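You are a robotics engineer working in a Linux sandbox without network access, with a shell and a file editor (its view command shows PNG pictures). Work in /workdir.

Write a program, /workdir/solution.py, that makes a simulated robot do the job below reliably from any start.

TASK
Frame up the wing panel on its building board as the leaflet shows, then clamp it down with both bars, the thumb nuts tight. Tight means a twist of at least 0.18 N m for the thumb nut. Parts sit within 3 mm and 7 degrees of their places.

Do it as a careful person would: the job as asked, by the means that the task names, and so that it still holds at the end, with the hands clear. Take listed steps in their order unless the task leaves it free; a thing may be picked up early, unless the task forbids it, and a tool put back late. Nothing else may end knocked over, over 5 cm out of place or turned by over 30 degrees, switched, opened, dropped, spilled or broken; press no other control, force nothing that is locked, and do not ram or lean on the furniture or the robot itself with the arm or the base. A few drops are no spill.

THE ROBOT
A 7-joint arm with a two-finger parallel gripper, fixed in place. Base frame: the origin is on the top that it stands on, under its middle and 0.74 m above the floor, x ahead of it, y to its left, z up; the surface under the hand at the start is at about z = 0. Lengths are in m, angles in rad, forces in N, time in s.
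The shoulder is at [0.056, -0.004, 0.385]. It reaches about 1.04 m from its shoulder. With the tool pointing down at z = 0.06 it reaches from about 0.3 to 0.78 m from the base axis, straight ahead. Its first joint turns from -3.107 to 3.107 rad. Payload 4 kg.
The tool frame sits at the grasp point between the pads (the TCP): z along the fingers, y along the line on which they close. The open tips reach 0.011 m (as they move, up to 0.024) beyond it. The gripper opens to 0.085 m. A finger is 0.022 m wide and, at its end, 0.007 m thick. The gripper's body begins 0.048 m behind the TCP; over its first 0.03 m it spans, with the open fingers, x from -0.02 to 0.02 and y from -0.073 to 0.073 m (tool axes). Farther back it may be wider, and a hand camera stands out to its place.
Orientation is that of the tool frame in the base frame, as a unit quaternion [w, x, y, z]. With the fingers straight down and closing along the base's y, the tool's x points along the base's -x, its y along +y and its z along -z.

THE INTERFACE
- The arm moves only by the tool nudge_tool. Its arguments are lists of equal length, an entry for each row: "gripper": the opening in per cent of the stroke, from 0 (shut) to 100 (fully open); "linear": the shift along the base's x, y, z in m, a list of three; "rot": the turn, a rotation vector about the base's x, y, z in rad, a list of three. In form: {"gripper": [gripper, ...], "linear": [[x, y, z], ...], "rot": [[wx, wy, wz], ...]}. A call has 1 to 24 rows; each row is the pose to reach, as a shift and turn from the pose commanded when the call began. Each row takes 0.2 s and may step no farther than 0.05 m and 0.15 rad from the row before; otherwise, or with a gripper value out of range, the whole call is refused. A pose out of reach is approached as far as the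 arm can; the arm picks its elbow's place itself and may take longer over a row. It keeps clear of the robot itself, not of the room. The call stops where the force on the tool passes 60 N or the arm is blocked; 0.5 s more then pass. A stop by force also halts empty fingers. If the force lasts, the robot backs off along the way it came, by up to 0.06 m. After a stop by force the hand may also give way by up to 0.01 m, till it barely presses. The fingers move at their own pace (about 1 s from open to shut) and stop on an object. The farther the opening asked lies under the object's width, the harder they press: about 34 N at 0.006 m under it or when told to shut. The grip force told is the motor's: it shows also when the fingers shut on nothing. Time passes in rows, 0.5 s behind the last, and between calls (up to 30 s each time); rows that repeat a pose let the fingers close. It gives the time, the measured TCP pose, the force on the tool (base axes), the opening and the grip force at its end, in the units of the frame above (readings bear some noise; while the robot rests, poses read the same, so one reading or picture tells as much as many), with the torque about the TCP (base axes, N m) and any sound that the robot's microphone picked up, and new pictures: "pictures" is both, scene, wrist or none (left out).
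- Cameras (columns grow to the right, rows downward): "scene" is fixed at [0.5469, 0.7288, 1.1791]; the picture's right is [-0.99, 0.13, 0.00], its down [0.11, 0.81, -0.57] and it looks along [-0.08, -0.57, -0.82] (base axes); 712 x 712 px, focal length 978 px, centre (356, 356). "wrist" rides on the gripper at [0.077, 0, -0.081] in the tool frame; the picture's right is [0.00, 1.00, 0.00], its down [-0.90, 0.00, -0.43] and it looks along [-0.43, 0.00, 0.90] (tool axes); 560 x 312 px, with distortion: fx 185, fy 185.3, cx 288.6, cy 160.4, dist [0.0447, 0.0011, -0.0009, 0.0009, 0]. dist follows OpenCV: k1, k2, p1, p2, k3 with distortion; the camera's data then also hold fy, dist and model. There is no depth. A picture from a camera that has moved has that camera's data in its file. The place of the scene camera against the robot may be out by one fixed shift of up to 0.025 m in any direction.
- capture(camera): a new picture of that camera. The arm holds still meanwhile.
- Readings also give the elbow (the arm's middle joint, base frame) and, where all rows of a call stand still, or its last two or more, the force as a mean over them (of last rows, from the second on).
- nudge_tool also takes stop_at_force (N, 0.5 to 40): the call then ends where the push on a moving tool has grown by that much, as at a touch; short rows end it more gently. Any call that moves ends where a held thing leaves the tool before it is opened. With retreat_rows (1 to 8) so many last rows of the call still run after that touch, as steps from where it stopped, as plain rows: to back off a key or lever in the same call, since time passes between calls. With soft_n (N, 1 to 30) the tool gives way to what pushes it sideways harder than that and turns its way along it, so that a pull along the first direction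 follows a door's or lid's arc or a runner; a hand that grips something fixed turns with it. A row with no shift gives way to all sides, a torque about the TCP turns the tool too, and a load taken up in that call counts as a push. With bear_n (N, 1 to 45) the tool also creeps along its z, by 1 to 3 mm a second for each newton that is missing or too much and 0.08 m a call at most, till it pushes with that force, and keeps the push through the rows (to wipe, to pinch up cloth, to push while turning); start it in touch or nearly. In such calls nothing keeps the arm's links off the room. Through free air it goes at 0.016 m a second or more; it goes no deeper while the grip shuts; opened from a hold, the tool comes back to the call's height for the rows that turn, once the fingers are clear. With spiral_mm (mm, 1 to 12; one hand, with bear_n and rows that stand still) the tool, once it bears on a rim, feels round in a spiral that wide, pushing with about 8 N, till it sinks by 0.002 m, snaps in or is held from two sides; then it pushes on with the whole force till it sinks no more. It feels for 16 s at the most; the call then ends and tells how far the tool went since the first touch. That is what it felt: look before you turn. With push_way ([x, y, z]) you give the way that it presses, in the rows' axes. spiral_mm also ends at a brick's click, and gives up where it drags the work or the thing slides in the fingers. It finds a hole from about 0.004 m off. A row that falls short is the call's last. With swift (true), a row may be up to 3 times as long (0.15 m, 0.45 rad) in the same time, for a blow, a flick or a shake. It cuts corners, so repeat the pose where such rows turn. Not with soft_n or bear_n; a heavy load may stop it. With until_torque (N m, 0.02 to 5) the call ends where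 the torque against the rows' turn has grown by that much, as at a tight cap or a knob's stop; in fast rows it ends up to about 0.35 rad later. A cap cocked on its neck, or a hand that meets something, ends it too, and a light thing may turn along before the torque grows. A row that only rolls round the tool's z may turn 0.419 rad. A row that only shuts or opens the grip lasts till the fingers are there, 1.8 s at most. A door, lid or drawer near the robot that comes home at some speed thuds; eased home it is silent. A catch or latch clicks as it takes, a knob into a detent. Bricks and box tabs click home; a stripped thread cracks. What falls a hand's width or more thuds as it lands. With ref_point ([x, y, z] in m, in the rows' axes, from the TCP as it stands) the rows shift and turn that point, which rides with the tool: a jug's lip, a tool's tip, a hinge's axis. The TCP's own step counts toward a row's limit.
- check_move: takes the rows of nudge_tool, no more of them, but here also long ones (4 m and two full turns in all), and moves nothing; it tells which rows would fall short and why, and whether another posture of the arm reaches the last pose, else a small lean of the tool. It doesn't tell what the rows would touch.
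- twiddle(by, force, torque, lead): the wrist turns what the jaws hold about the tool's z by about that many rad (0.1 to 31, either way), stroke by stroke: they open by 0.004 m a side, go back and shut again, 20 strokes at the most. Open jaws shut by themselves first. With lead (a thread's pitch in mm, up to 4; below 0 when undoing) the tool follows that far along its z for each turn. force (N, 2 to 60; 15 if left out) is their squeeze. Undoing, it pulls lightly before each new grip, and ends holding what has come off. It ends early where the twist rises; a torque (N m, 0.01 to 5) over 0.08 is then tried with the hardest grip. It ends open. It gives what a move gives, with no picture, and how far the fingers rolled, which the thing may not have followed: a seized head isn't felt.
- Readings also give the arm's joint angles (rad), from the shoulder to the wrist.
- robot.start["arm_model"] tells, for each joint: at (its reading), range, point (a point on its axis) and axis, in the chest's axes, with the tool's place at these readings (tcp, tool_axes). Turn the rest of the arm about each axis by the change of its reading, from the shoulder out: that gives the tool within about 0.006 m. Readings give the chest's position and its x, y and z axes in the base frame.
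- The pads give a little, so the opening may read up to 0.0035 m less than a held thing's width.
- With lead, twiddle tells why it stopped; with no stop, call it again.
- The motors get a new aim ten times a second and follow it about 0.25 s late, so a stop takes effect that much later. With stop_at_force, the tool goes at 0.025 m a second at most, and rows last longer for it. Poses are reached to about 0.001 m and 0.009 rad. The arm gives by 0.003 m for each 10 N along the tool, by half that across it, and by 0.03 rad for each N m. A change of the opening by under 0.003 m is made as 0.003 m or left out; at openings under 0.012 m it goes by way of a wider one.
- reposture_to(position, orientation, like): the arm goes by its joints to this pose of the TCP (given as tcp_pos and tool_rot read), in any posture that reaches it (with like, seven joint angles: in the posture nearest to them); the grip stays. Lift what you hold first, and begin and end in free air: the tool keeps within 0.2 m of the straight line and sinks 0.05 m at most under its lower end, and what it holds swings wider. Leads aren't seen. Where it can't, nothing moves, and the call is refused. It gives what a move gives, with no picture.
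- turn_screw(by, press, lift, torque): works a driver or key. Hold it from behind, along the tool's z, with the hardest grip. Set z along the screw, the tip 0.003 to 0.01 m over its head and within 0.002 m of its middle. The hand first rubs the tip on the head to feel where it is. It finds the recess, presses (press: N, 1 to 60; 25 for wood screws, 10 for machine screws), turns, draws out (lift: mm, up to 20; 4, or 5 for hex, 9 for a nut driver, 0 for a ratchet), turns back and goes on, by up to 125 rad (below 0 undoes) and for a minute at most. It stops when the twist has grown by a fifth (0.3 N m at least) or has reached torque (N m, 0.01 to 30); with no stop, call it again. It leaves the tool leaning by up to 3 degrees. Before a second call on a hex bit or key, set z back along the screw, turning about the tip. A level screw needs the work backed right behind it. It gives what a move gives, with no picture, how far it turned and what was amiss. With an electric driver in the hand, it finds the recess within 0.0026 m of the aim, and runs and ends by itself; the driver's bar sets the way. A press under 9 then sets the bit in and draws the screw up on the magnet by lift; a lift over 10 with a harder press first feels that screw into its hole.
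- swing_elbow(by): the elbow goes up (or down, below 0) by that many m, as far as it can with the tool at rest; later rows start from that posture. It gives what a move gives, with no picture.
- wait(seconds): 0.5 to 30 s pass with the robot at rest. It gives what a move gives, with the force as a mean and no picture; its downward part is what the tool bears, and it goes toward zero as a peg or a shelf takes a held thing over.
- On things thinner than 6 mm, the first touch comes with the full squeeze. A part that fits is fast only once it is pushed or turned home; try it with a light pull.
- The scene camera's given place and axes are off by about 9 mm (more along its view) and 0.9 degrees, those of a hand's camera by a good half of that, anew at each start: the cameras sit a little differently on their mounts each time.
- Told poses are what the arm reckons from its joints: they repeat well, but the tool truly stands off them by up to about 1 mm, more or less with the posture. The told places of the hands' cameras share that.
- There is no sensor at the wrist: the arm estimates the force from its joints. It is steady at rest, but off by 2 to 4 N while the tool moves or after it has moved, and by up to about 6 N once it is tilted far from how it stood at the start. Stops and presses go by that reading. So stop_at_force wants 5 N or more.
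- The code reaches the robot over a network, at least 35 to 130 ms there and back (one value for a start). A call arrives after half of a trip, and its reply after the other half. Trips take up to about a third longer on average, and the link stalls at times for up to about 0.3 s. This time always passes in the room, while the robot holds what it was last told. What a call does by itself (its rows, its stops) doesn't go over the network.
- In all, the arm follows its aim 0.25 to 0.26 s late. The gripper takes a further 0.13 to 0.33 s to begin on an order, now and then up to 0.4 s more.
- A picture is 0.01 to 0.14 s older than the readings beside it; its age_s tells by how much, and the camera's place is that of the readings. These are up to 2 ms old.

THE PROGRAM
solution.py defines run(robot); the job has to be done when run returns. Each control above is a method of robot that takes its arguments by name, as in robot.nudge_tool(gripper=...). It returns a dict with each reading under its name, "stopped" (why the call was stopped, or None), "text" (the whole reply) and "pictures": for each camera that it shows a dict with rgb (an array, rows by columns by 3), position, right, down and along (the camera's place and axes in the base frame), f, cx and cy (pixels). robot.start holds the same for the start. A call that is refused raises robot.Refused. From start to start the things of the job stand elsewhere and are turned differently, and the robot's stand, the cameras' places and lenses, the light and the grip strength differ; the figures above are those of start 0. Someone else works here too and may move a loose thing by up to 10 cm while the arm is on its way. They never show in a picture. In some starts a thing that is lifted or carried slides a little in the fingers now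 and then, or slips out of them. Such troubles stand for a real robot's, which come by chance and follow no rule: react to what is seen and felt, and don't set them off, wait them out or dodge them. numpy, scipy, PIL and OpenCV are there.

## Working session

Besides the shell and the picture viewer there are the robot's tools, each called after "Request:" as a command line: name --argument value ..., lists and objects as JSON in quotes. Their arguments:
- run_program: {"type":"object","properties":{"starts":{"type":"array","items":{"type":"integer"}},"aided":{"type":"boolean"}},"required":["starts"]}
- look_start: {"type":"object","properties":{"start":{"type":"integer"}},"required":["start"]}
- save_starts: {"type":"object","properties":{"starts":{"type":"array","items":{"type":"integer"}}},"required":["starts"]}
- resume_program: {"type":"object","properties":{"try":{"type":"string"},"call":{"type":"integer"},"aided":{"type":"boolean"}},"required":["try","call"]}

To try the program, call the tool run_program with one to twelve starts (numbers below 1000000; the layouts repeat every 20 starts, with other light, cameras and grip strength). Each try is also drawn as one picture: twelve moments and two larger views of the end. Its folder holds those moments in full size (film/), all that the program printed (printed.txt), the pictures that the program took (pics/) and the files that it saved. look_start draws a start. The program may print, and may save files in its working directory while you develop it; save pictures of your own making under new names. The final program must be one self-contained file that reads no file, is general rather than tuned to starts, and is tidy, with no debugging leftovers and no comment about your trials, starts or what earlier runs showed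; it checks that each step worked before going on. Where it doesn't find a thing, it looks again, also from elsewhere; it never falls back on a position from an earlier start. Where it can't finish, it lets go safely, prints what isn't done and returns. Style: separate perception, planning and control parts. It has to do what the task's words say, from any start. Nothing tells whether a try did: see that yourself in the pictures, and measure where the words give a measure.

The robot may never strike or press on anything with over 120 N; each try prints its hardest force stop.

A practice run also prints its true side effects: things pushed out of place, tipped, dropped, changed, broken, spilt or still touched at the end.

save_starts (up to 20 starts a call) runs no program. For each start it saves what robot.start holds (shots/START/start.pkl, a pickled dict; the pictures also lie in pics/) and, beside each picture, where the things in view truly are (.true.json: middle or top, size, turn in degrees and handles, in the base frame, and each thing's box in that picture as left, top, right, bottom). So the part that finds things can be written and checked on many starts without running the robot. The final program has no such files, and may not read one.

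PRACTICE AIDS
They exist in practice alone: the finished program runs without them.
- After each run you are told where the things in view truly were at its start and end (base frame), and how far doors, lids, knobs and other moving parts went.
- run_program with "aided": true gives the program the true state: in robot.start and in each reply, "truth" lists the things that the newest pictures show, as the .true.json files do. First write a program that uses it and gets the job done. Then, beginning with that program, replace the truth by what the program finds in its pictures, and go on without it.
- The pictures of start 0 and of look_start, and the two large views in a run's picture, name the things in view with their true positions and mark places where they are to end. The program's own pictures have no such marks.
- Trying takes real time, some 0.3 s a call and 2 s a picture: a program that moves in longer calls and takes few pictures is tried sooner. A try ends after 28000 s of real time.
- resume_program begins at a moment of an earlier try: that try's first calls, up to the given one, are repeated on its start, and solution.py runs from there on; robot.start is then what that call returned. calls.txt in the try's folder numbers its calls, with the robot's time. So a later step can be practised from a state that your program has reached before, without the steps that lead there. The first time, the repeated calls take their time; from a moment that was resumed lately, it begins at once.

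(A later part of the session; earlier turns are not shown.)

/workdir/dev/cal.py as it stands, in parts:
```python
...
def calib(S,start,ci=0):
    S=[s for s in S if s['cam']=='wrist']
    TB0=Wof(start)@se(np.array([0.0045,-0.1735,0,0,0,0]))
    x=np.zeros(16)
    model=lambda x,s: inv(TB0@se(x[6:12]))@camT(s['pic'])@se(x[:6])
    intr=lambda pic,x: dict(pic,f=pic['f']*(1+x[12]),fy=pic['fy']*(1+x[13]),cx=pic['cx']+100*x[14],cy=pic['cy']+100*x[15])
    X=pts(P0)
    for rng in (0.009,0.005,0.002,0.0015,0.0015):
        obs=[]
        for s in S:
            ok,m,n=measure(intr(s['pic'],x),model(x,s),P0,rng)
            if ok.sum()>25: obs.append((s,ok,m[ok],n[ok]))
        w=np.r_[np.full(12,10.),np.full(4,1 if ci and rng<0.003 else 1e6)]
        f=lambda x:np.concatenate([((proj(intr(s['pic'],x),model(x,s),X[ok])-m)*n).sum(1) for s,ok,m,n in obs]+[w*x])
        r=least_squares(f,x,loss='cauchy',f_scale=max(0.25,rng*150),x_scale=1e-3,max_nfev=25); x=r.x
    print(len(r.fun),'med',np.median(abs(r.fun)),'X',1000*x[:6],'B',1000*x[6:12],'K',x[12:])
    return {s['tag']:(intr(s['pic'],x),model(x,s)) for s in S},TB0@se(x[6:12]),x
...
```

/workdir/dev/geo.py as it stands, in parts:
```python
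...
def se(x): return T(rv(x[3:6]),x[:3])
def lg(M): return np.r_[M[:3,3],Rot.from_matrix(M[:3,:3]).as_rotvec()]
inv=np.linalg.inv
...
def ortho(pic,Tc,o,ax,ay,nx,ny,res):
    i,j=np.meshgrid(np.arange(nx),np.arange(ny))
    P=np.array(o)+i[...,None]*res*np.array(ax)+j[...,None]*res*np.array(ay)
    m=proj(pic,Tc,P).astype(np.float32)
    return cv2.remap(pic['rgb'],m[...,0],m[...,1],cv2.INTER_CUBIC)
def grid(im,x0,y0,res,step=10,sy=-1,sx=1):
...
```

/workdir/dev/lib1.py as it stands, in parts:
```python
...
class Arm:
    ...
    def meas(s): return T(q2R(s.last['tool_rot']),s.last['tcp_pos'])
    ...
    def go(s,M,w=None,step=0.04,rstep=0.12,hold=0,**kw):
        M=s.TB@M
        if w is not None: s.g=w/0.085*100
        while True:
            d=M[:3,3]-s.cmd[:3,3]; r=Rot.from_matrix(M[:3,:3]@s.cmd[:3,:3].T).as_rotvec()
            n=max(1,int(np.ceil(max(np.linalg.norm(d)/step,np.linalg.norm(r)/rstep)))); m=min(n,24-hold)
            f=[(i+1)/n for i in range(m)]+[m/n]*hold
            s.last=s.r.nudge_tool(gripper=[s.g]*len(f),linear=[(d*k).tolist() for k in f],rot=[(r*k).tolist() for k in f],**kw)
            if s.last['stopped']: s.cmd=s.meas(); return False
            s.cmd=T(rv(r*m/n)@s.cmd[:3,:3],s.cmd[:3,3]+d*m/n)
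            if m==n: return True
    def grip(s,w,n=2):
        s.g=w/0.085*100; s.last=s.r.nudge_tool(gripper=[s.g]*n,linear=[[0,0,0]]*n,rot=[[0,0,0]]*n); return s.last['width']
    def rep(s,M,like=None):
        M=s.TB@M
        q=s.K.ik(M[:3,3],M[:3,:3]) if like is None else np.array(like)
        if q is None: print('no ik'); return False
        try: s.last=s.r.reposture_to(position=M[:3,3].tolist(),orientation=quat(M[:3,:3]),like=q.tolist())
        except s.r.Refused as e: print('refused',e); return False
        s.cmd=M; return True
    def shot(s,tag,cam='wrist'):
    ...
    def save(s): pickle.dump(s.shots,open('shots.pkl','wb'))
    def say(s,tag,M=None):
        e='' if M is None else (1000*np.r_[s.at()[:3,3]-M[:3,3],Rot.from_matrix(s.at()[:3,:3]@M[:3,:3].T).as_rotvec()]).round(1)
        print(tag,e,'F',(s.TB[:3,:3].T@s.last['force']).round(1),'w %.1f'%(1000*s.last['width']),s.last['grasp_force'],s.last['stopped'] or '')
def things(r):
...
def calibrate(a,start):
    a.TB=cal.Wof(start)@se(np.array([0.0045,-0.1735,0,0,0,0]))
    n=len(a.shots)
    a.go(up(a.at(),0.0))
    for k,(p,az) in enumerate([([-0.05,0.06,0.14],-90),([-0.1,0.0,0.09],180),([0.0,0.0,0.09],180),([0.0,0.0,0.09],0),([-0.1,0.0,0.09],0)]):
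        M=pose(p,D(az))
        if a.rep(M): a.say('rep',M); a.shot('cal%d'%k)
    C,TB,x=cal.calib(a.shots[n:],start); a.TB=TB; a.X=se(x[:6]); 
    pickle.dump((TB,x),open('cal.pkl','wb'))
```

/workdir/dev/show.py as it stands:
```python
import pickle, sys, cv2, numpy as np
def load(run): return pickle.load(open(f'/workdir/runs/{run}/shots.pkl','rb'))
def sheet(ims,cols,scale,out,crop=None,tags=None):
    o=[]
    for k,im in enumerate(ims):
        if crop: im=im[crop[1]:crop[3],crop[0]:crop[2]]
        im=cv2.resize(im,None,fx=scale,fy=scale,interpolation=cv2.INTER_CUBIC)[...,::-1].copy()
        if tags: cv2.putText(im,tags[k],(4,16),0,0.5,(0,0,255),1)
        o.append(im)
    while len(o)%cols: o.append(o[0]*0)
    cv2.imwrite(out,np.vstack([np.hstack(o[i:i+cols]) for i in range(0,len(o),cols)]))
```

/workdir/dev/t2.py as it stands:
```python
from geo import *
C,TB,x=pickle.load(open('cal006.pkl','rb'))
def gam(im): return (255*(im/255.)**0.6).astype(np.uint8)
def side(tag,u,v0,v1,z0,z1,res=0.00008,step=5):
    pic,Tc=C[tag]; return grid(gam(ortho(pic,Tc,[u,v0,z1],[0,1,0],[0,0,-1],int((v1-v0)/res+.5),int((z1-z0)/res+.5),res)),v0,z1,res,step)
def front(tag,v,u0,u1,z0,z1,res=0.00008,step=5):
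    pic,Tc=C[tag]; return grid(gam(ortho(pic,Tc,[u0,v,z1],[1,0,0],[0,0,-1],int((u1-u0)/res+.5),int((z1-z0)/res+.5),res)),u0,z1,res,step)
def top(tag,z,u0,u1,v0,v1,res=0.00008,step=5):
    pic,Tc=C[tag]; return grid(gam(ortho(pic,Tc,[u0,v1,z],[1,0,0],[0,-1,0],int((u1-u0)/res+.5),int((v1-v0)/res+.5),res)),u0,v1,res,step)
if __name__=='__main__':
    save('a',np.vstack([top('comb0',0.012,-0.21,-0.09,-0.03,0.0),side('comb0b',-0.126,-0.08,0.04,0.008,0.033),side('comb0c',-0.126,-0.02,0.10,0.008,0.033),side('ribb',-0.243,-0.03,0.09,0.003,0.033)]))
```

```bash
cd /workdir; cut -c1-170 runs/007_start6/printed.txt | head -40
```

```text
rep [ 0.   0.2 -0.1 -1.1 -2.6  1.4] F [ 0.1 -2.3  0.9] w 85.1 0.1 
rep [-0.4 -0.  -0.3  1.8 -0.8 -1.4] F [ 1.1 -1.2  0.6] w 85.1 0.0 
rep [ 0.1  0.2  0.8  1.8 -0.8 -1.4] F [ 0.1 -0.3 -1.6] w 85.1 0.0 
rep [-0.2 -0.2  0.1  3.7 -1.5 -1.4] F [-0.5 -1.2 -1.2] w 85.1 0.1 
rep [ 0.  -0.7 -0.1  2.9 -3.4 -1.4] F [ 0.4 -1.8  0.9] w 85.1 0.0 
1738 med 0.07295741460584756 X [ -3.0089 -42.7261  80.498   -5.2726  -3.6253  -1.5829] B [ -0.486   -0.161  -96.0432  -2.0807  -0.0156   1.5856] K [ 0. -0. -0. -0.]
rep [-17.    3.   17.2   5.1  33.4  -4.8] F [-19.1  -3.   31.3] w 88.1 5.5 
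rep 0.0003 t 30.5 [-16.6   2.8  17.5   4.4  31.6  -3.6] F [-18.7  -2.9  31.6] w 88.1 6.1 
  hold [-16.5   2.7  17.5   4.4  31.6  -3.6] F [-18.7  -2.9  31.5] w 88.1 6.0 
  down [-14.7   2.6  48.1  -5.8  22.8  -8. ] F [ 1.5 -2.9  8.3] w 86.9 2.9 stopped in row 2: the force on the tool passed its limit at 65 N (the readings are from after t
  up [-15.    1.6  17.6   3.9  25.3  -1.7] F [-10.5  -5.3  38.3] w 87.7 4.9 
rep 0.0006 t 34.5 [-14.7   1.7  17.8   0.8  17.9  -0.5] F [-13.4  -4.9  36.2] w 87.7 5.3 
  hold [-14.7   1.7  17.8   0.8  17.9  -0.5] F [-13.2  -4.9  36.1] w 87.7 5.0 
  down [-13.2   0.9  48.6  -5.1  13.9  -3.1] F [ 3.6 -2.6  8.3] w 86.9 3.2 stopped in row 2: the force on the tool passed its limit at 67 N (the readings are from after t
  up [-13.1   0.7  18.4  -2.1  21.3  -2.4] F [-8.9 -8.1 41.4] w 87.3 4.0 
rep 0.0009 t 38.5 [-12.9   0.8  18.7  -5.8  22.8  -1.2] F [-11.3  -6.7  38.5] w 87.3 4.3 
  hold [-12.8   0.7  18.7  -5.8  22.8  -1.2] F [-11.4  -6.5  38.5] w 87.3 3.9 
  down [-10.7   0.4  49.  -10.7  16.2  -3.8] F [ 1.5 -1.8  7.9] w 86.6 3.0 stopped in row 2: the force on the tool passed its limit at 67 N (the readings are from after t
  up [-10.8   0.2  18.7 -12.5  16.9  -1.9] F [-5.  -7.2 43.7] w 86.9 3.6 
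rep 0.0012 t 42.6 [-10.5   0.3  19.  -13.3  15.1  -0.7] F [-8.3 -6.9 41.3] w 86.9 3.2 
  hold [-10.5   0.3  19.  -13.3  15.1  -0.7] F [-8.3 -6.8 41.3] w 86.9 3.6 
  down [ -8.4   1.1  49.3 -26.8   3.4  -4.4] F [1.8 0.4 8.7] w 86.9 2.1 stopped in row 2: the force on the tool passed its limit at 78 N (the readings are from after the 
  up [-8.5 -1.4 18.6  0.9 17.9  1.9] F [-2.3 -7.7 43.3] w 87.3 3.8 
main at [  -9.9 -148.2   94.5  -21.3    1.1   -9.3] F [ 1.7 -2.3  5.9] w 13.3 0.0 stopped in row 4: the force on the tool passed its limit at 78 N (the readings are from 
grip [ -10.5 -145.8   94.2  -15.     0.6  -11.9] F [1.8 0.6 3.3] w 0.0 25.5 
lift  F [-0.1  0.2  4.3] w 4.8 1.2 stopped in row 6: the force on the tool passed its limit at 60 N (the readings are from after the stop); the commanded pose is now the 
hover [ -9.4  99.3  76.5  83.2   7.5 -15.6] F [ 1.3 -4.3  9.7] w 0.0 0.1 the force on the tool passed its limit at 89 N (the readings are from after the stop); the comman
down [ -9.1 100.   88.3  62.9  16.  -21.9] F [ 1. -5.  6.] w 0.0 0.8 stopped in row 3: the force on the tool changed by as much as was asked; the commanded pose now lies 
open [ -9.3 100.3  88.3  62.9  16.  -21.9] F [-0.1 -1.7  2.2] w 15.2 0.1 
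main spar [ -3.737  173.4254 116.4044] -135.0 0
rear at [ -11.5 -103.1   94.2  -65.1   -0.2   16.8] F [ 3.3 -0.9  7.8] w 13.3 0.2 stopped in row 4: the force on the tool passed its limit at 70 N (the readings are from 
grip [ -13.3 -101.    94.5  -61.5   -1.8   14.9] F [-0.5  2.2  5.5] w 0.0 24.0 
lift  F [ 3.  -4.1  6. ] w 0.0 24.0 stopped in row 6: the force on the tool passed its limit at 67 N (the readings are from after the stop); the commanded pose is now the
hover [ -8.3  81.7  64.9  94.7  35.2 -28.1] F [ 0.8 -0.5  4.4] w 0.0 23.7 the force on the tool passed its limit at 73 N (the readings are from after the stop); the comma
down [ -8.2  81.6  77.   93.7  37.9 -31.9] F [-0.  -2.5  2.1] w 0.0 23.7 stopped in row 3: the force on the tool changed by as much as was asked; the commanded pose now l
open [ -8.2  84.5  77.9  98.8  40.  -34.5] F [2.5 2.6 3. ] w 15.5 0.1 
rear spar [ -3.7012 196.0569 114.4515] -135.0 0
te at [   1.7  -76.9   78.4 -142.3  -39.7    5.6] F [  2.4 -11.6  11.8] w 69.6 0.1 stopped in row 4: the force on the tool passed its limit at 62 N (the readings are from
grip [   1.4  -97.7   85.3 -211.9  -60.8    6.1] F [  1.9 -31.6  28.8] w 16.3 25.1 
lift  F [ 3.5 -6.4  8.7] w 13.7 25.9 stopped in row 4: the arm was blocked (hand on something outside); the commanded pose is now the measured one
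```

```bash
cd /workdir/dev; python - <<'EOF'
s=open('cal.py').read()
s=s.replace("w=np.r_[np.full(12,10.),","w=np.r_[[10]*6,10,10,1e5,1e4,1e4,10,")
open('cal.py','w').write(s)
s=open('lib1.py').read()
s=s.replace("a.TB=TB; a.X=se(x[:6]); ","assert abs(x[:3]).max()<0.015 and abs(x[6:9]).max()<0.004; a.TB=TB; a.X=se(x[:6]); ")
s=s.replace("""            if s.last['stopped']: s.cmd=s.meas(); return False
""","""            if s.last['stopped']:
                s.cmd=s.meas()
                if not kw: s.save(); raise RuntimeError(s.last['stopped'])
                return False
""")
s=s.replace("        s.cmd=M; return True","        if s.last['stopped']: s.save(); raise RuntimeError(s.last['stopped'])\n        s.cmd=M; return True")
s=s.replace("s.last['stopped'] or '')","(s.last['stopped'] or '')[:40])")
open('lib1.py','w').write(s)
EOF
```

```text
(no output)
```

Request:
run_program --starts '[6]' --aided true

```text
start 6: the program ran to its end; ended at 94 s after 76 calls; force stops 0; side effects: none; picture: runs/008_start6/film.png
truly, at the start (base frame, m): leading edge strip middle [0.567, -0.015, 0.017], turned -135.0 degrees; main spar middle [0.572, -0.043, 0.02], turned -135.0 degrees; rear spar middle [0.588, -0.059, 0.018], turned -135.0 degrees; top stringer middle [0.614, -0.063, 0.016], turned -135.0 degrees; trailing edge strip middle [0.636, -0.084, 0.016], turned -135.0 degrees; root rib middle [0.698, 0.285, 0.018], turned -135.0 degrees; root rib middle [0.66, 0.247, 0.018], turned -135.0 degrees; wing rib middle [0.717, 0.304, 0.018], turned -135.0 degrees; wing rib middle [0.679, 0.266, 0.018], turned -135.0 degrees; wing rib middle [0.641, 0.228, 0.018], turned -135.0 degrees; wing rib middle [0.296, -0.117, 0.018], turned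 -135.0 degrees; wing rib middle [0.277, -0.137, 0.018], turned -135.0 degrees; wing rib middle [0.258, -0.156, 0.018], turned -135.0 degrees; wing rib middle [0.239, -0.175, 0.018], turned -135.0 degrees; wing rib middle [0.219, -0.194, 0.018], turned -135.0 degrees; wing tip block middle [0.382, -0.229, 0.017], turned -135.0 degrees
truly, at the end (base frame, m): leading edge strip middle [0.567, -0.015, 0.017], turned -135.0 degrees; main spar middle [0.435, 0.094, 0.026], turned -135.0 degrees; rear spar middle [0.471, 0.059, 0.024], turned -135.0 degrees; top stringer middle [0.615, -0.063, 0.016], turned -135.0 degrees; trailing edge strip middle [0.505, 0.047, 0.022], turned -135.0 degrees; root rib middle [0.698, 0.285, 0.018], turned -135.0 degrees; root rib middle [0.66, 0.247, 0.018], turned -135.0 degrees; wing rib middle [0.717, 0.304, 0.018], turned -135.0 degrees; wing rib middle [0.679, 0.266, 0.018], turned -135.0 degrees; wing rib middle [0.641, 0.228, 0.018], turned -135.0 degrees; wing rib middle [0.296, -0.117, 0.018], turned -135.0 degrees; wing rib middle [0.277, -0.137, 0.018], turned -135.0 degrees; wing rib middle [0.258, -0.156, 0.018], turned -135.0 degrees; wing rib middle [0.239, -0.175, 0.018], turned -135.0 degrees; wing rib middle [0.219, -0.194, 0.018], turned -135.0 degrees; wing tip block middle [0.382, -0.229, 0.017], turned -135.0 degrees
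  0.  -0.   4.8] F [-0.4 -3.   0.8] w 85.1 0.0 
rep 0.0003 t 30.0 [ 0.5 -0.   0.3 -0.8 -1.8  6. ] F [-0.4 -3.   0.9] w 85.1 0.1 
  hold [ 0.5 -0.   0.4  0.  -0.   6. ] F [-0.6 -3.   0.9] w 85.1 0.1 
  down [ 0.  -0.4 -0.   1.9 -0.8  6. ] F [ 0.3 -1.1  1.3] w 85.1 0.1 
  up [-0.4 -0.4  0.2  1.9 -0.8  6. ] F [ 1.1 -2.7  0.3] w 85.1 0.1 
rep 0.0006 t 34.1 [-0.4  0.4  0.2  0.  -0.  -4.3] F [ 0.4 -2.3 -0.5] w 85.1 0.0 
  hold [-0.3  0.3  0.2  2.6  1.1 -1.7] F [ 0.3 -2.4 -0.6] w 85.1 0.1 
  down [-0.3 -0.2 -0.2 -0.8 -1.8 -1.7] F [-0.1 -1.1  0.6] w 85.1 0.1 
  up [ 0.3  0.2  0.7  2.6  1.1 -1.7] F [ 0.4 -1.2 -0.6] w 85.1 0.0 
rep 0.0009 t 38.2 [-0.3 -0.5 -0.5  1.8 -0.8 -0.5] F [-0.4 -1.6 -0.6] w 85.1 0.1 
  hold [-0.3 -0.5 -0.4  2.6  1.1 -0.5] F [-0.5 -1.6 -0.7] w 85.1 0.0 
  down [ 0.4  0.3 -0.5  0.  -0.  -0.5] F [ 1.4 -1.7 -0.2] w 85.1 0.0 
  up [ 0.1  0.2 -0.   2.6  1.1 -0.5] F [ 0.6 -2.5 -0.3] w 85.1 0.0 
rep 0.0012 t 42.2 [ 0.4 -0.1  0.4  2.6  1.1  0.7] F [ 0.5 -2.6 -0.2] w 85.1 0.0 
  hold [ 0.4 -0.1  0.4  2.6  1.1  0.7] F [ 0.6 -2.5 -0.3] w 85.1 0.0 
  down [-0.   0.2  0.4 -0.8 -1.8  0.7] F [-0.4 -2.2  1.3] w 85.1 0.1 
  up [-0.1 -0.7 -0.1  2.6  1.1  0.7] F [ 1.3 -2.2  0.3] w 85.1 0.1 
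main at [-0.2 -0.1 -0.1 -0.8 -1.8 -2.2] F [-0.  -1.6  0.6] w 14.8 0.1 
grip [-0.1 -0.2 -0.  -0.8 -1.8 -4.1] F [ 0.1 -1.2  1.7] w 3.0 28.3 
lift  F [-0.9 -1.7 -0.7] w 3.0 28.1 
hover [-0.  -0.3 -0.1 -0.8 -1.8 -2.2] F [ 1.1 -1.7  0.9] w 3.0 28.2 
down [-0.3 -0.1 -0.  -1.8  0.8 -2.2] F [ 0.1 -1.3  4.5] w 3.0 28.2 
open [-0.3 -0.1 -0.  -2.6 -1.1 -2.2] F [-1.3 -0.2 -0.9] w 14.8 0.1 
main spar [ -3.7449 -20.0755  25.9999] -135.0 0
rear at [-0.  -0.  -0.2  0.  -0.  -2.2] F [-1.4 -0.7  1.3] w 14.8 0.1 
grip [ 0.1 -0.1 -0.1  0.  -0.  -2.2] F [-1.5 -0.6  1.4] w 3.0 28.6 
lift  F [-0.1 -0.6 -1.5] w 3.0 28.6 
hover [-0.2 -0.1 -0.5 -0.8 -1.8 -2.2] F [ 0.8 -0.6  1.2] w 3.0 28.5 
down [-0.2  0.4 -0.2 -0.8 -1.8 -2.2] F [ 1.3 -0.9  4.7] w 3.0 28.4 
open [ 0.1 -0.1 -1.9 -0.8 -1.8 -2.2] F [ 0.8 -0.5  1.6] w 14.8 0.0 
rear spar [-4.3148 30.1308 24.0001] -135.0 0
te at [-0.3  1.2  2.2  0.  -0.  -2.2] F [-0.2 -1.8  3.6] w 34.0 0.4 
grip [-0.1  0.   0.2  0.  -0.  -2.2] F [ 2.1 -1.1  1.5] w 21.1 32.9 
lift  F [-0.4 -0.4 -0.2] w 21.1 33.3 
hover [-0.3  0.1  0.   0.  -0.  -2.2] F [-1.1 -1.  -1. ] w 21.1 33.4 
down [-0.3 -0.1 -0.7  0.  -0.  -2.2] F [ 0.8 -1.   2.7] w 21.1 33.1 
open [-0.1  0.  -2.1  0.  -0.  -2.2] F [ 0.1 -2.   0.1] w 34.0 0.0 
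trailing edge strip [-19.7822  62.7001  22.0002] -135.0 0
```

```bash
cd /workdir; cut -c1-170 runs/008_start6/printed.txt | head -60
```

```text
rep [ 0.   0.4 -0.1 -0.3 -4.5 -0.5] F [ 0.2 -2.5  1.4] w 85.1 0.1 
rep [-0.4 -0.2 -0.2  2.9 -3.4  0.5] F [ 1.3 -0.8  1.1] w 85.1 0.0 
rep [ 0.2  0.1  0.4  1.8 -0.8  0.5] F [-0.1  0.5 -1.5] w 85.1 0.1 
rep [-0.   0.2 -0.4  0.3 -4.5 -4. ] F [-1.3 -2.  -2. ] w 85.1 0.0 
rep [ 0.1 -0.1 -0.5  0.3 -4.5 -4. ] F [ 0.2 -1.9  0.6] w 85.1 0.0 
1732 med 0.06534534743259496 X [-2.9504 -1.3288 -6.1225 -5.4133 -3.6225 -2.507 ] B [-0.81   -0.1617 -0.     -0.0031  0.0014  2.7324] K [ 0. -0. -0. -0.]
rep [ 0.5  0.1  0.1  0.  -0.   4.8] F [-0.4 -3.   0.8] w 85.1 0.0 
rep 0.0003 t 30.0 [ 0.5 -0.   0.3 -0.8 -1.8  6. ] F [-0.4 -3.   0.9] w 85.1 0.1 
  hold [ 0.5 -0.   0.4  0.  -0.   6. ] F [-0.6 -3.   0.9] w 85.1 0.1 
  down [ 0.  -0.4 -0.   1.9 -0.8  6. ] F [ 0.3 -1.1  1.3] w 85.1 0.1 
  up [-0.4 -0.4  0.2  1.9 -0.8  6. ] F [ 1.1 -2.7  0.3] w 85.1 0.1 
rep 0.0006 t 34.1 [-0.4  0.4  0.2  0.  -0.  -4.3] F [ 0.4 -2.3 -0.5] w 85.1 0.0 
  hold [-0.3  0.3  0.2  2.6  1.1 -1.7] F [ 0.3 -2.4 -0.6] w 85.1 0.1 
  down [-0.3 -0.2 -0.2 -0.8 -1.8 -1.7] F [-0.1 -1.1  0.6] w 85.1 0.1 
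  up [ 0.3  0.2  0.7  2.6  1.1 -1.7] F [ 0.4 -1.2 -0.6] w 85.1 0.0 
rep 0.0009 t 38.2 [-0.3 -0.5 -0.5  1.8 -0.8 -0.5] F [-0.4 -1.6 -0.6] w 85.1 0.1 
  hold [-0.3 -0.5 -0.4  2.6  1.1 -0.5] F [-0.5 -1.6 -0.7] w 85.1 0.0 
  down [ 0.4  0.3 -0.5  0.  -0.  -0.5] F [ 1.4 -1.7 -0.2] w 85.1 0.0 
  up [ 0.1  0.2 -0.   2.6  1.1 -0.5] F [ 0.6 -2.5 -0.3] w 85.1 0.0 
rep 0.0012 t 42.2 [ 0.4 -0.1  0.4  2.6  1.1  0.7] F [ 0.5 -2.6 -0.2] w 85.1 0.0 
  hold [ 0.4 -0.1  0.4  2.6  1.1  0.7] F [ 0.6 -2.5 -0.3] w 85.1 0.0 
  down [-0.   0.2  0.4 -0.8 -1.8  0.7] F [-0.4 -2.2  1.3] w 85.1 0.1 
  up [-0.1 -0.7 -0.1  2.6  1.1  0.7] F [ 1.3 -2.2  0.3] w 85.1 0.1 
main at [-0.2 -0.1 -0.1 -0.8 -1.8 -2.2] F [-0.  -1.6  0.6] w 14.8 0.1 
grip [-0.1 -0.2 -0.  -0.8 -1.8 -4.1] F [ 0.1 -1.2  1.7] w 3.0 28.3 
lift  F [-0.9 -1.7 -0.7] w 3.0 28.1 
hover [-0.  -0.3 -0.1 -0.8 -1.8 -2.2] F [ 1.1 -1.7  0.9] w 3.0 28.2 
down [-0.3 -0.1 -0.  -1.8  0.8 -2.2] F [ 0.1 -1.3  4.5] w 3.0 28.2 
open [-0.3 -0.1 -0.  -2.6 -1.1 -2.2] F [-1.3 -0.2 -0.9] w 14.8 0.1 
main spar [ -3.7449 -20.0755  25.9999] -135.0 0
rear at [-0.  -0.  -0.2  0.  -0.  -2.2] F [-1.4 -0.7  1.3] w 14.8 0.1 
grip [ 0.1 -0.1 -0.1  0.  -0.  -2.2] F [-1.5 -0.6  1.4] w 3.0 28.6 
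lift  F [-0.1 -0.6 -1.5] w 3.0 28.6 
hover [-0.2 -0.1 -0.5 -0.8 -1.8 -2.2] F [ 0.8 -0.6  1.2] w 3.0 28.5 
down [-0.2  0.4 -0.2 -0.8 -1.8 -2.2] F [ 1.3 -0.9  4.7] w 3.0 28.4 
open [ 0.1 -0.1 -1.9 -0.8 -1.8 -2.2] F [ 0.8 -0.5  1.6] w 14.8 0.0 
rear spar [-4.3148 30.1308 24.0001] -135.0 0
te at [-0.3  1.2  2.2  0.  -0.  -2.2] F [-0.2 -1.8  3.6] w 34.0 0.4 
grip [-0.1  0.   0.2  0.  -0.  -2.2] F [ 2.1 -1.1  1.5] w 21.1 32.9 
lift  F [-0.4 -0.4 -0.2] w 21.1 33.3 
hover [-0.3  0.1  0.   0.  -0.  -2.2] F [-1.1 -1.  -1. ] w 21.1 33.4 
down [-0.3 -0.1 -0.7  0.  -0.  -2.2] F [ 0.8 -1.   2.7] w 21.1 33.1 
open [-0.1  0.  -2.1  0.  -0.  -2.2] F [ 0.1 -2.   0.1] w 34.0 0.0 
trailing edge strip [-19.7822  62.7001  22.0002] -135.0 0
```

```bash
cd /workdir/dev; python -c "
from show import *
S=load('008_start6'); print([(i,s['tag']) for i,s in enumerate(S)])
idx=[5,6,7,13,17,19]
sheet([S[i]['pic']['rgb'] for i in idx],2,1.4,'/workdir/v/a.png',tags=[S[i]['tag'] for i in idx])
idx=[8,20]
sheet([S[i]['pic']['rgb'] for i in idx],2,1.1,'/workdir/v/b.png',tags=[S[i]['tag'] for i in idx])
"
```

```text
[(0, 'cal0'), (1, 'cal1'), (2, 'cal2'), (3, 'cal3'), (4, 'cal4'), (5, 'main_pre'), (6, 'main_lift'), (7, 'main_hover'), (8, 'main_hover'), (9, 'main_down'), (10, 'main_after'), (11, 'rear_pre'), (12, 'rear_lift'), (13, 'rear_hover'), (14, 'rear_hover'), (15, 'rear_down'), (16, 'rear_after'), (17, 'te_pre'), (18, 'te_lift'), (19, 'te_hover'), (20, 'te_hover'), (21, 'te_down'), (22, 'te_after')]
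```

View /workdir/v/a.png

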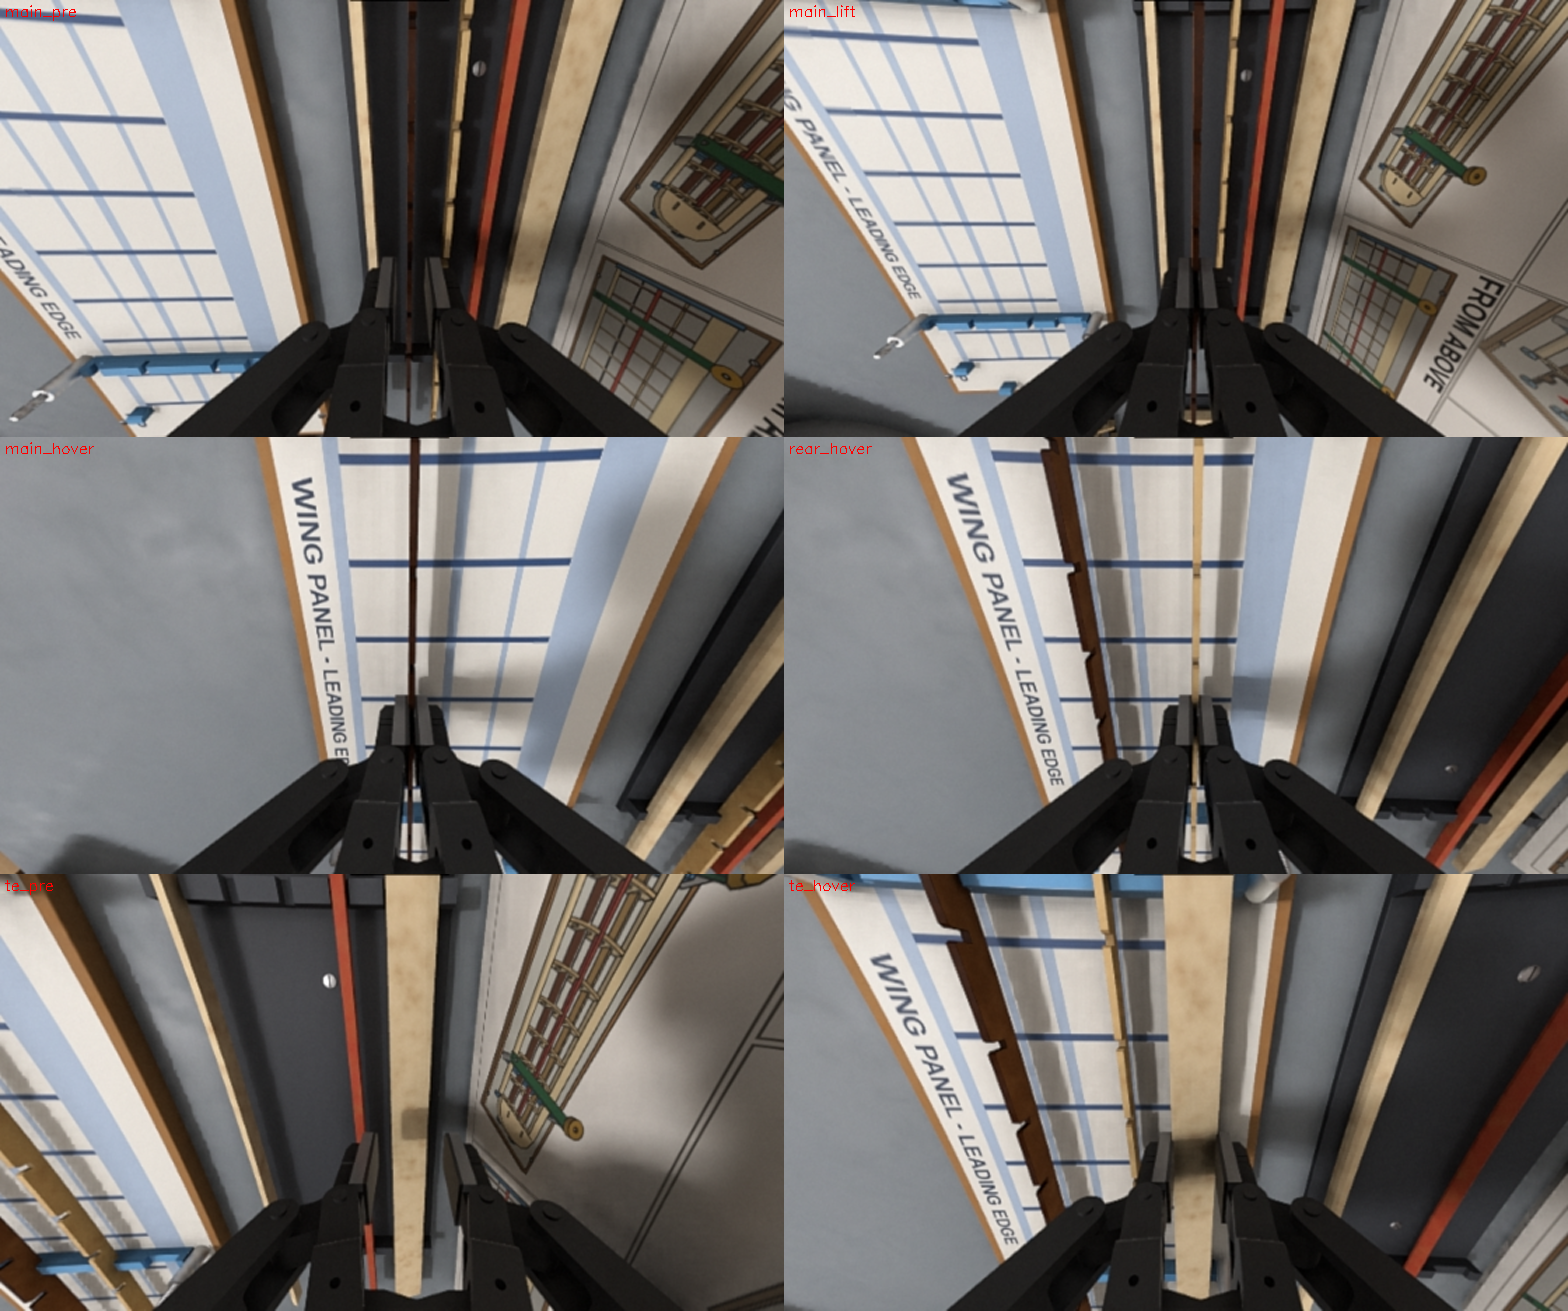

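View /workdir/v/b.png

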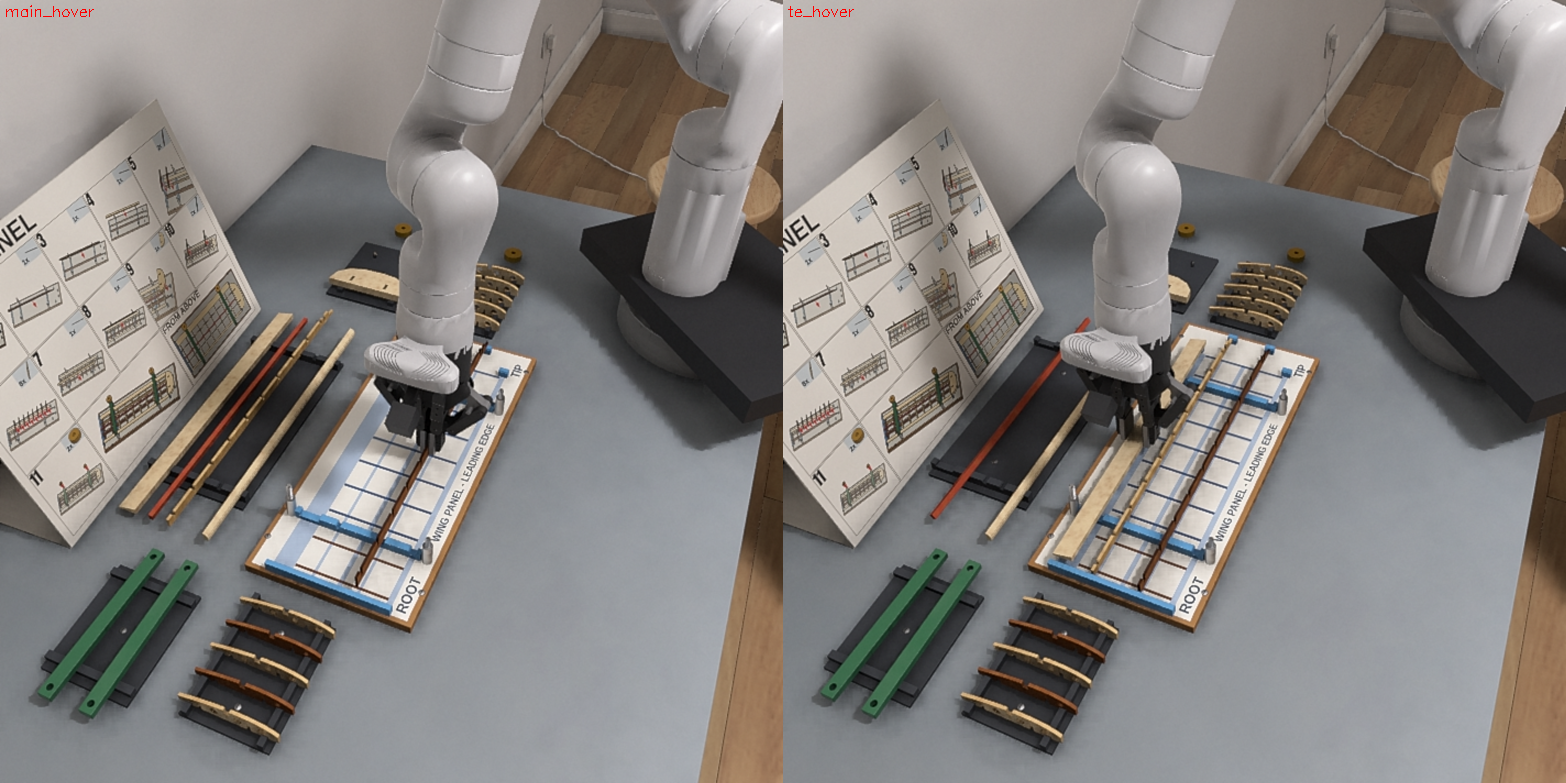

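```bash
cd /workdir/dev; cat > t4.py <<'EOF'
from geo import *
from t2 import gam
import t2
S=pickle.load(open('scn.pkl','rb'))
o=[]
for i in (1,4,5,6,13,16):
    pic,Tc,TB=S[i]
    o.append(grid(gam(ortho(pic,TB@Tc,[-0.15,0.3,0.1],[1,0,0],[0,-1,0],450,500,0.0012)),-0.15,0.3,0.0012,50))
save('a',np.vstack([np.hstack(o[i:i+3]) for i in range(0,6,3)]))
a=t2.side('ribb',-0.2428,-0.03,0.09,0.003,0.033,res=0.0001)
t2.C,_,_=pickle.load(open('cal004.pkl','rb'))
b=t2.top('topb_0.3',0.022,0.24,0.36,0.11,0.24,res=0.0002)
c=t2.top('top_0.3',0.014,0.38,0.5,-0.03,0.1,res=0.0002)
save('b',np.vstack([a,np.hstack([b,c])]))
EOF
python t4.py
```

```text
(no output)
```

View /workdir/v/a.png

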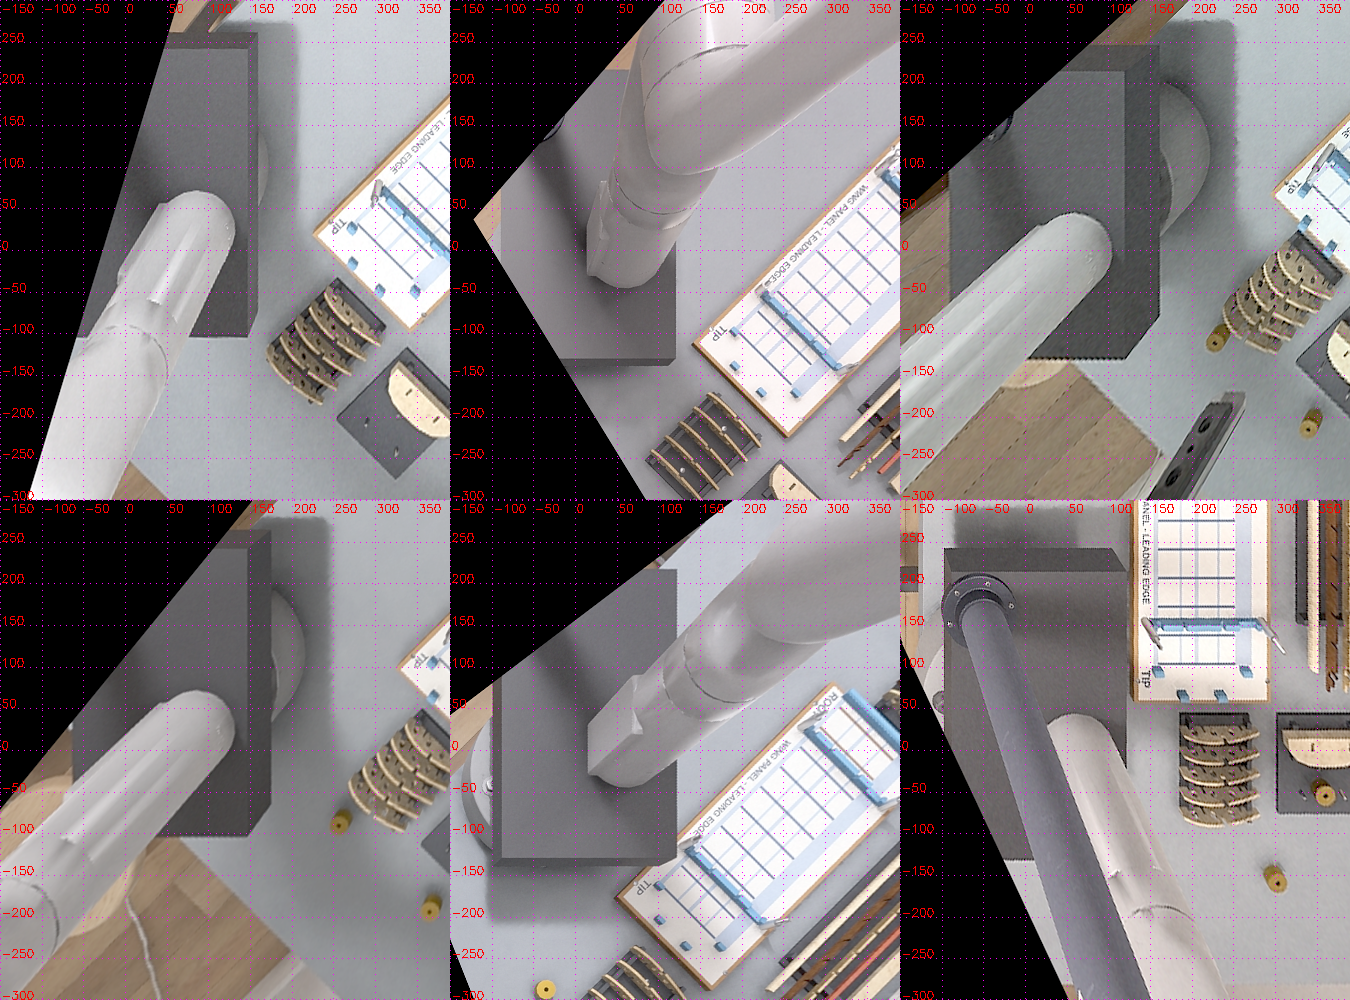

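View /workdir/v/b.png

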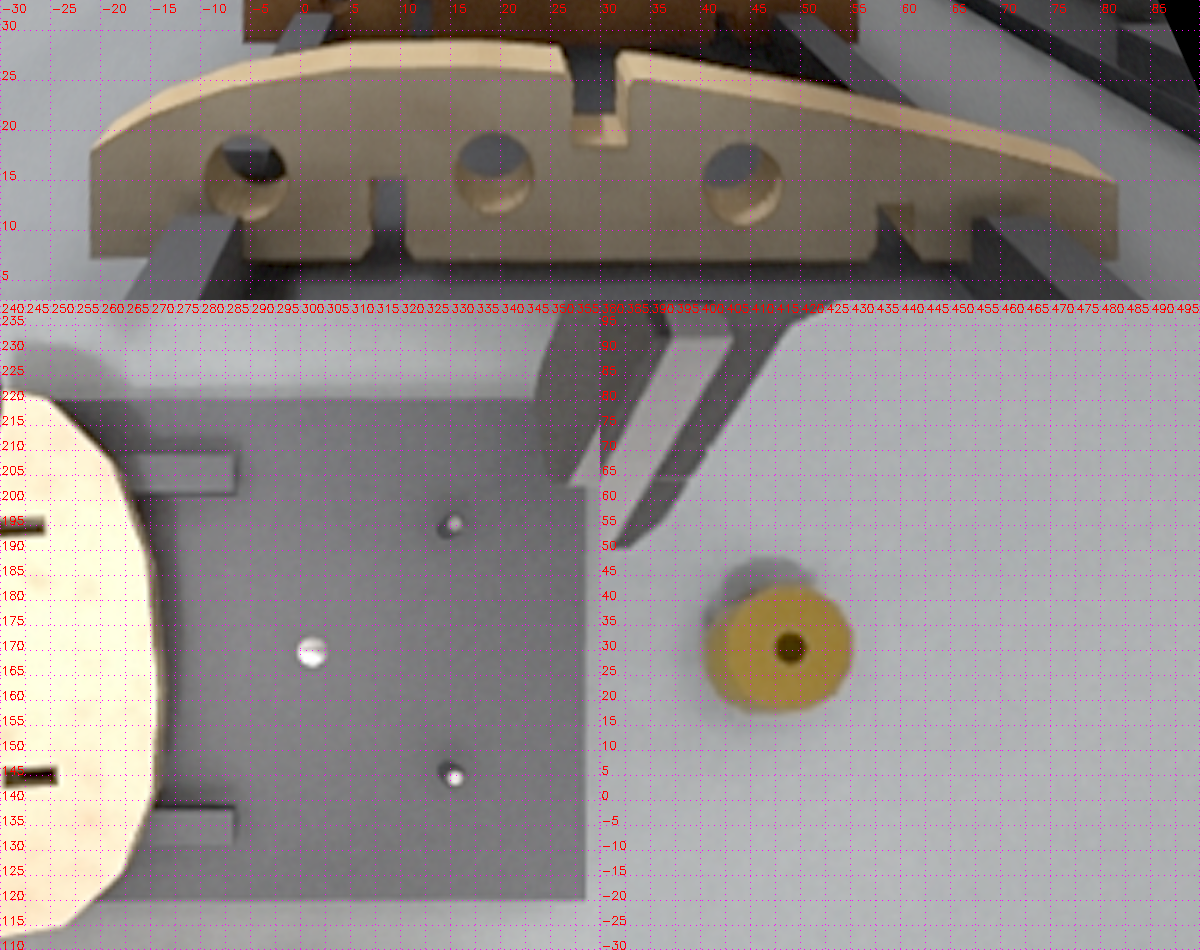

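```bash
cd /workdir/dev; cat > t4.py <<'EOF'
from geo import *
from t2 import gam
import t2
S=pickle.load(open('scn.pkl','rb'))
for i in range(20):
    s=pickle.load(open(f'/workdir/shots/{i}/start.pkl','rb')); TB=S[i][2]
    print(i,s['chest position'],'axis in B',(inv(TB)@[s['chest position'][0]+0.06,s['chest position'][1],0,1])[:2],np.degrees(lg(TB)[5]).round(),'tcp B',(inv(TB)@[*s['tcp_pos'],1])[:3],'cam B',S[i][1][:3,3])
t2.C,_,_=pickle.load(open('cal004.pkl','rb'))
def top(tag,z,u0,u1,v0,v1,res):
    pic,Tc=t2.C[tag]; return grid(ortho(pic,Tc,[u0,v1,z],[1,0,0],[0,-1,0],int((u1-u0)/res+.5),int((v1-v0)/res+.5),res),u0,v1,res,10)
b=top('topb_0.3',0.022,0.22,0.28,0.105,0.23,0.000125)
c=top('topb_0.15',0.022,0.22,0.28,0.105,0.23,0.000125)
d=top('wb_0.3',0.022,0.22,0.28,0.105,0.23,0.000125)
save('b',np.hstack([b,c,d]))
t2.C,_,_=pickle.load(open('cal006.pkl','rb'))
save('a',np.vstack([t2.front('stud',0.066,-0.22,-0.11,0.005,0.04,res=0.0001),t2.front('stud',0.085,-0.22,-0.11,0.025,0.065,res=0.0001),t2.side('comb0',-0.1973,-0.02,0.09,0.005,0.04,res=0.0001)]))
EOF
python t4.py
```

```text
0 [-0.0001, 0.0, 0.3849] axis in B [ 0.227 -0.219] -135.0 tcp B [0.2467 0.169  0.3127] cam B [-0.6463 -0.3786  1.2031]
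1 [0.0001, -0.0001, 0.3847] axis in B [ 0.2269 -0.2188] -135.0 tcp B [0.1482 0.2683 0.3596] cam B [-0.7072 -0.4929  1.0929]
2 [0.0, 0.0, 0.3849] axis in B [ 0.3273 -0.2189] -135.0 tcp B [0.0908 0.2052 0.3085] cam B [-0.6458 -0.6379  1.0158]
3 [0.0, -0.0002, 0.3849] axis in B [ 0.1699 -0.2015] -90.0 tcp B [-0.0374  0.163   0.3235] cam B [-0.6625 -0.2891  0.706 ]
4 [-0.0, 0.0001, 0.3848] axis in B [ 0.2269 -0.219 ] -135.0 tcp B [0.0161 0.2358 0.3059] cam B [ 0.5696 -0.0901  0.8199]
5 [-0.0, -0.0, 0.3847] axis in B [ 0.2778 -0.2189] -135.0 tcp B [-0.1785 -0.0458  0.3512] cam B [-0.7462 -0.21    0.6072]
6 [-0.0001, 0.0, 0.385] axis in B [ 0.3274 -0.219 ] -135.0 tcp B [0.0488 0.1772 0.2646] cam B [-0.6572 -0.2431  0.7562]
7 [0.0, 0.0, 0.3847] axis in B [ 0.1697 -0.2015] -90.0 tcp B [-0.1582  0.1438  0.3156] cam B [-0.7659 -0.1841  0.6569]
8 [-0.0001, 0.0, 0.3849] axis in B [ 0.1697 -0.2016] -90.0 tcp B [0.2094 0.3127 0.259 ] cam B [-0.4843 -0.2915  0.9051]
9 [0.0001, -0.0, 0.3848] axis in B [ 0.2596 -0.2115] 180.0 tcp B [-0.1397 -0.1851  0.3592] cam B [-0.7054 -0.1519  0.7631]
10 [-0.0, -0.0, 0.3847] axis in B [ 0.3273 -0.2189] -135.0 tcp B [-0.0665  0.0638  0.3043] cam B [-0.5337 -0.5847  1.1621]
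11 [0.0002, 0.0001, 0.385] axis in B [ 0.2595 -0.2116] 180.0 tcp B [-0.1777 -0.2174  0.3553] cam B [-0.6437 -0.2116  0.718 ]
12 [0.0, 0.0001, 0.385] axis in B [ 0.2778 -0.219 ] -135.0 tcp B [0.1699 0.1963 0.2898] cam B [-0.5042 -0.2313  0.8915]
13 [0.0, -0.0002, 0.3849] axis in B [ 0.1281 -0.2188] -135.0 tcp B [0.1698 0.2507 0.3327] cam B [ 0.6424 -0.2472  0.7698]
14 [-0.0001, 0.0, 0.3848] axis in B [ 0.3274 -0.219 ] -135.0 tcp B [0.2355 0.2648 0.3387] cam B [-0.5382 -0.3878  1.2136]
15 [0.0, -0.0001, 0.3845] axis in B [ 0.227  -0.2189] -135.0 tcp B [-0.0022  0.2095  0.3086] cam B [-0.6145 -0.3223  0.7534]
16 [0.0001, 0.0, 0.3848] axis in B [ 0.1697 -0.2014] -90.0 tcp B [-0.1088  0.1664  0.295 ] cam B [-0.7784 -0.5887  0.9337]
17 [-0.0001, 0.0001, 0.3846] axis in B [-0.3877 -0.2197] -45.0 tcp B [-0.3367  0.1904  0.3179] cam B [ 0.5818 -0.4404  1.2175]
18 [-0.0, -0.0001, 0.3847] axis in B [ 0.227  -0.2189] -135.0 tcp B [-0.1895 -0.2309  0.358 ] cam B [ 0.7194 -0.0506  0.5568]
19 [-0.0, 0.0, 0.3847] axis in B [ 0.2269 -0.2189] -135.0 tcp B [0.0588 0.2398 0.2947] cam B [-0.4493 -0.2431  0.8905]
```

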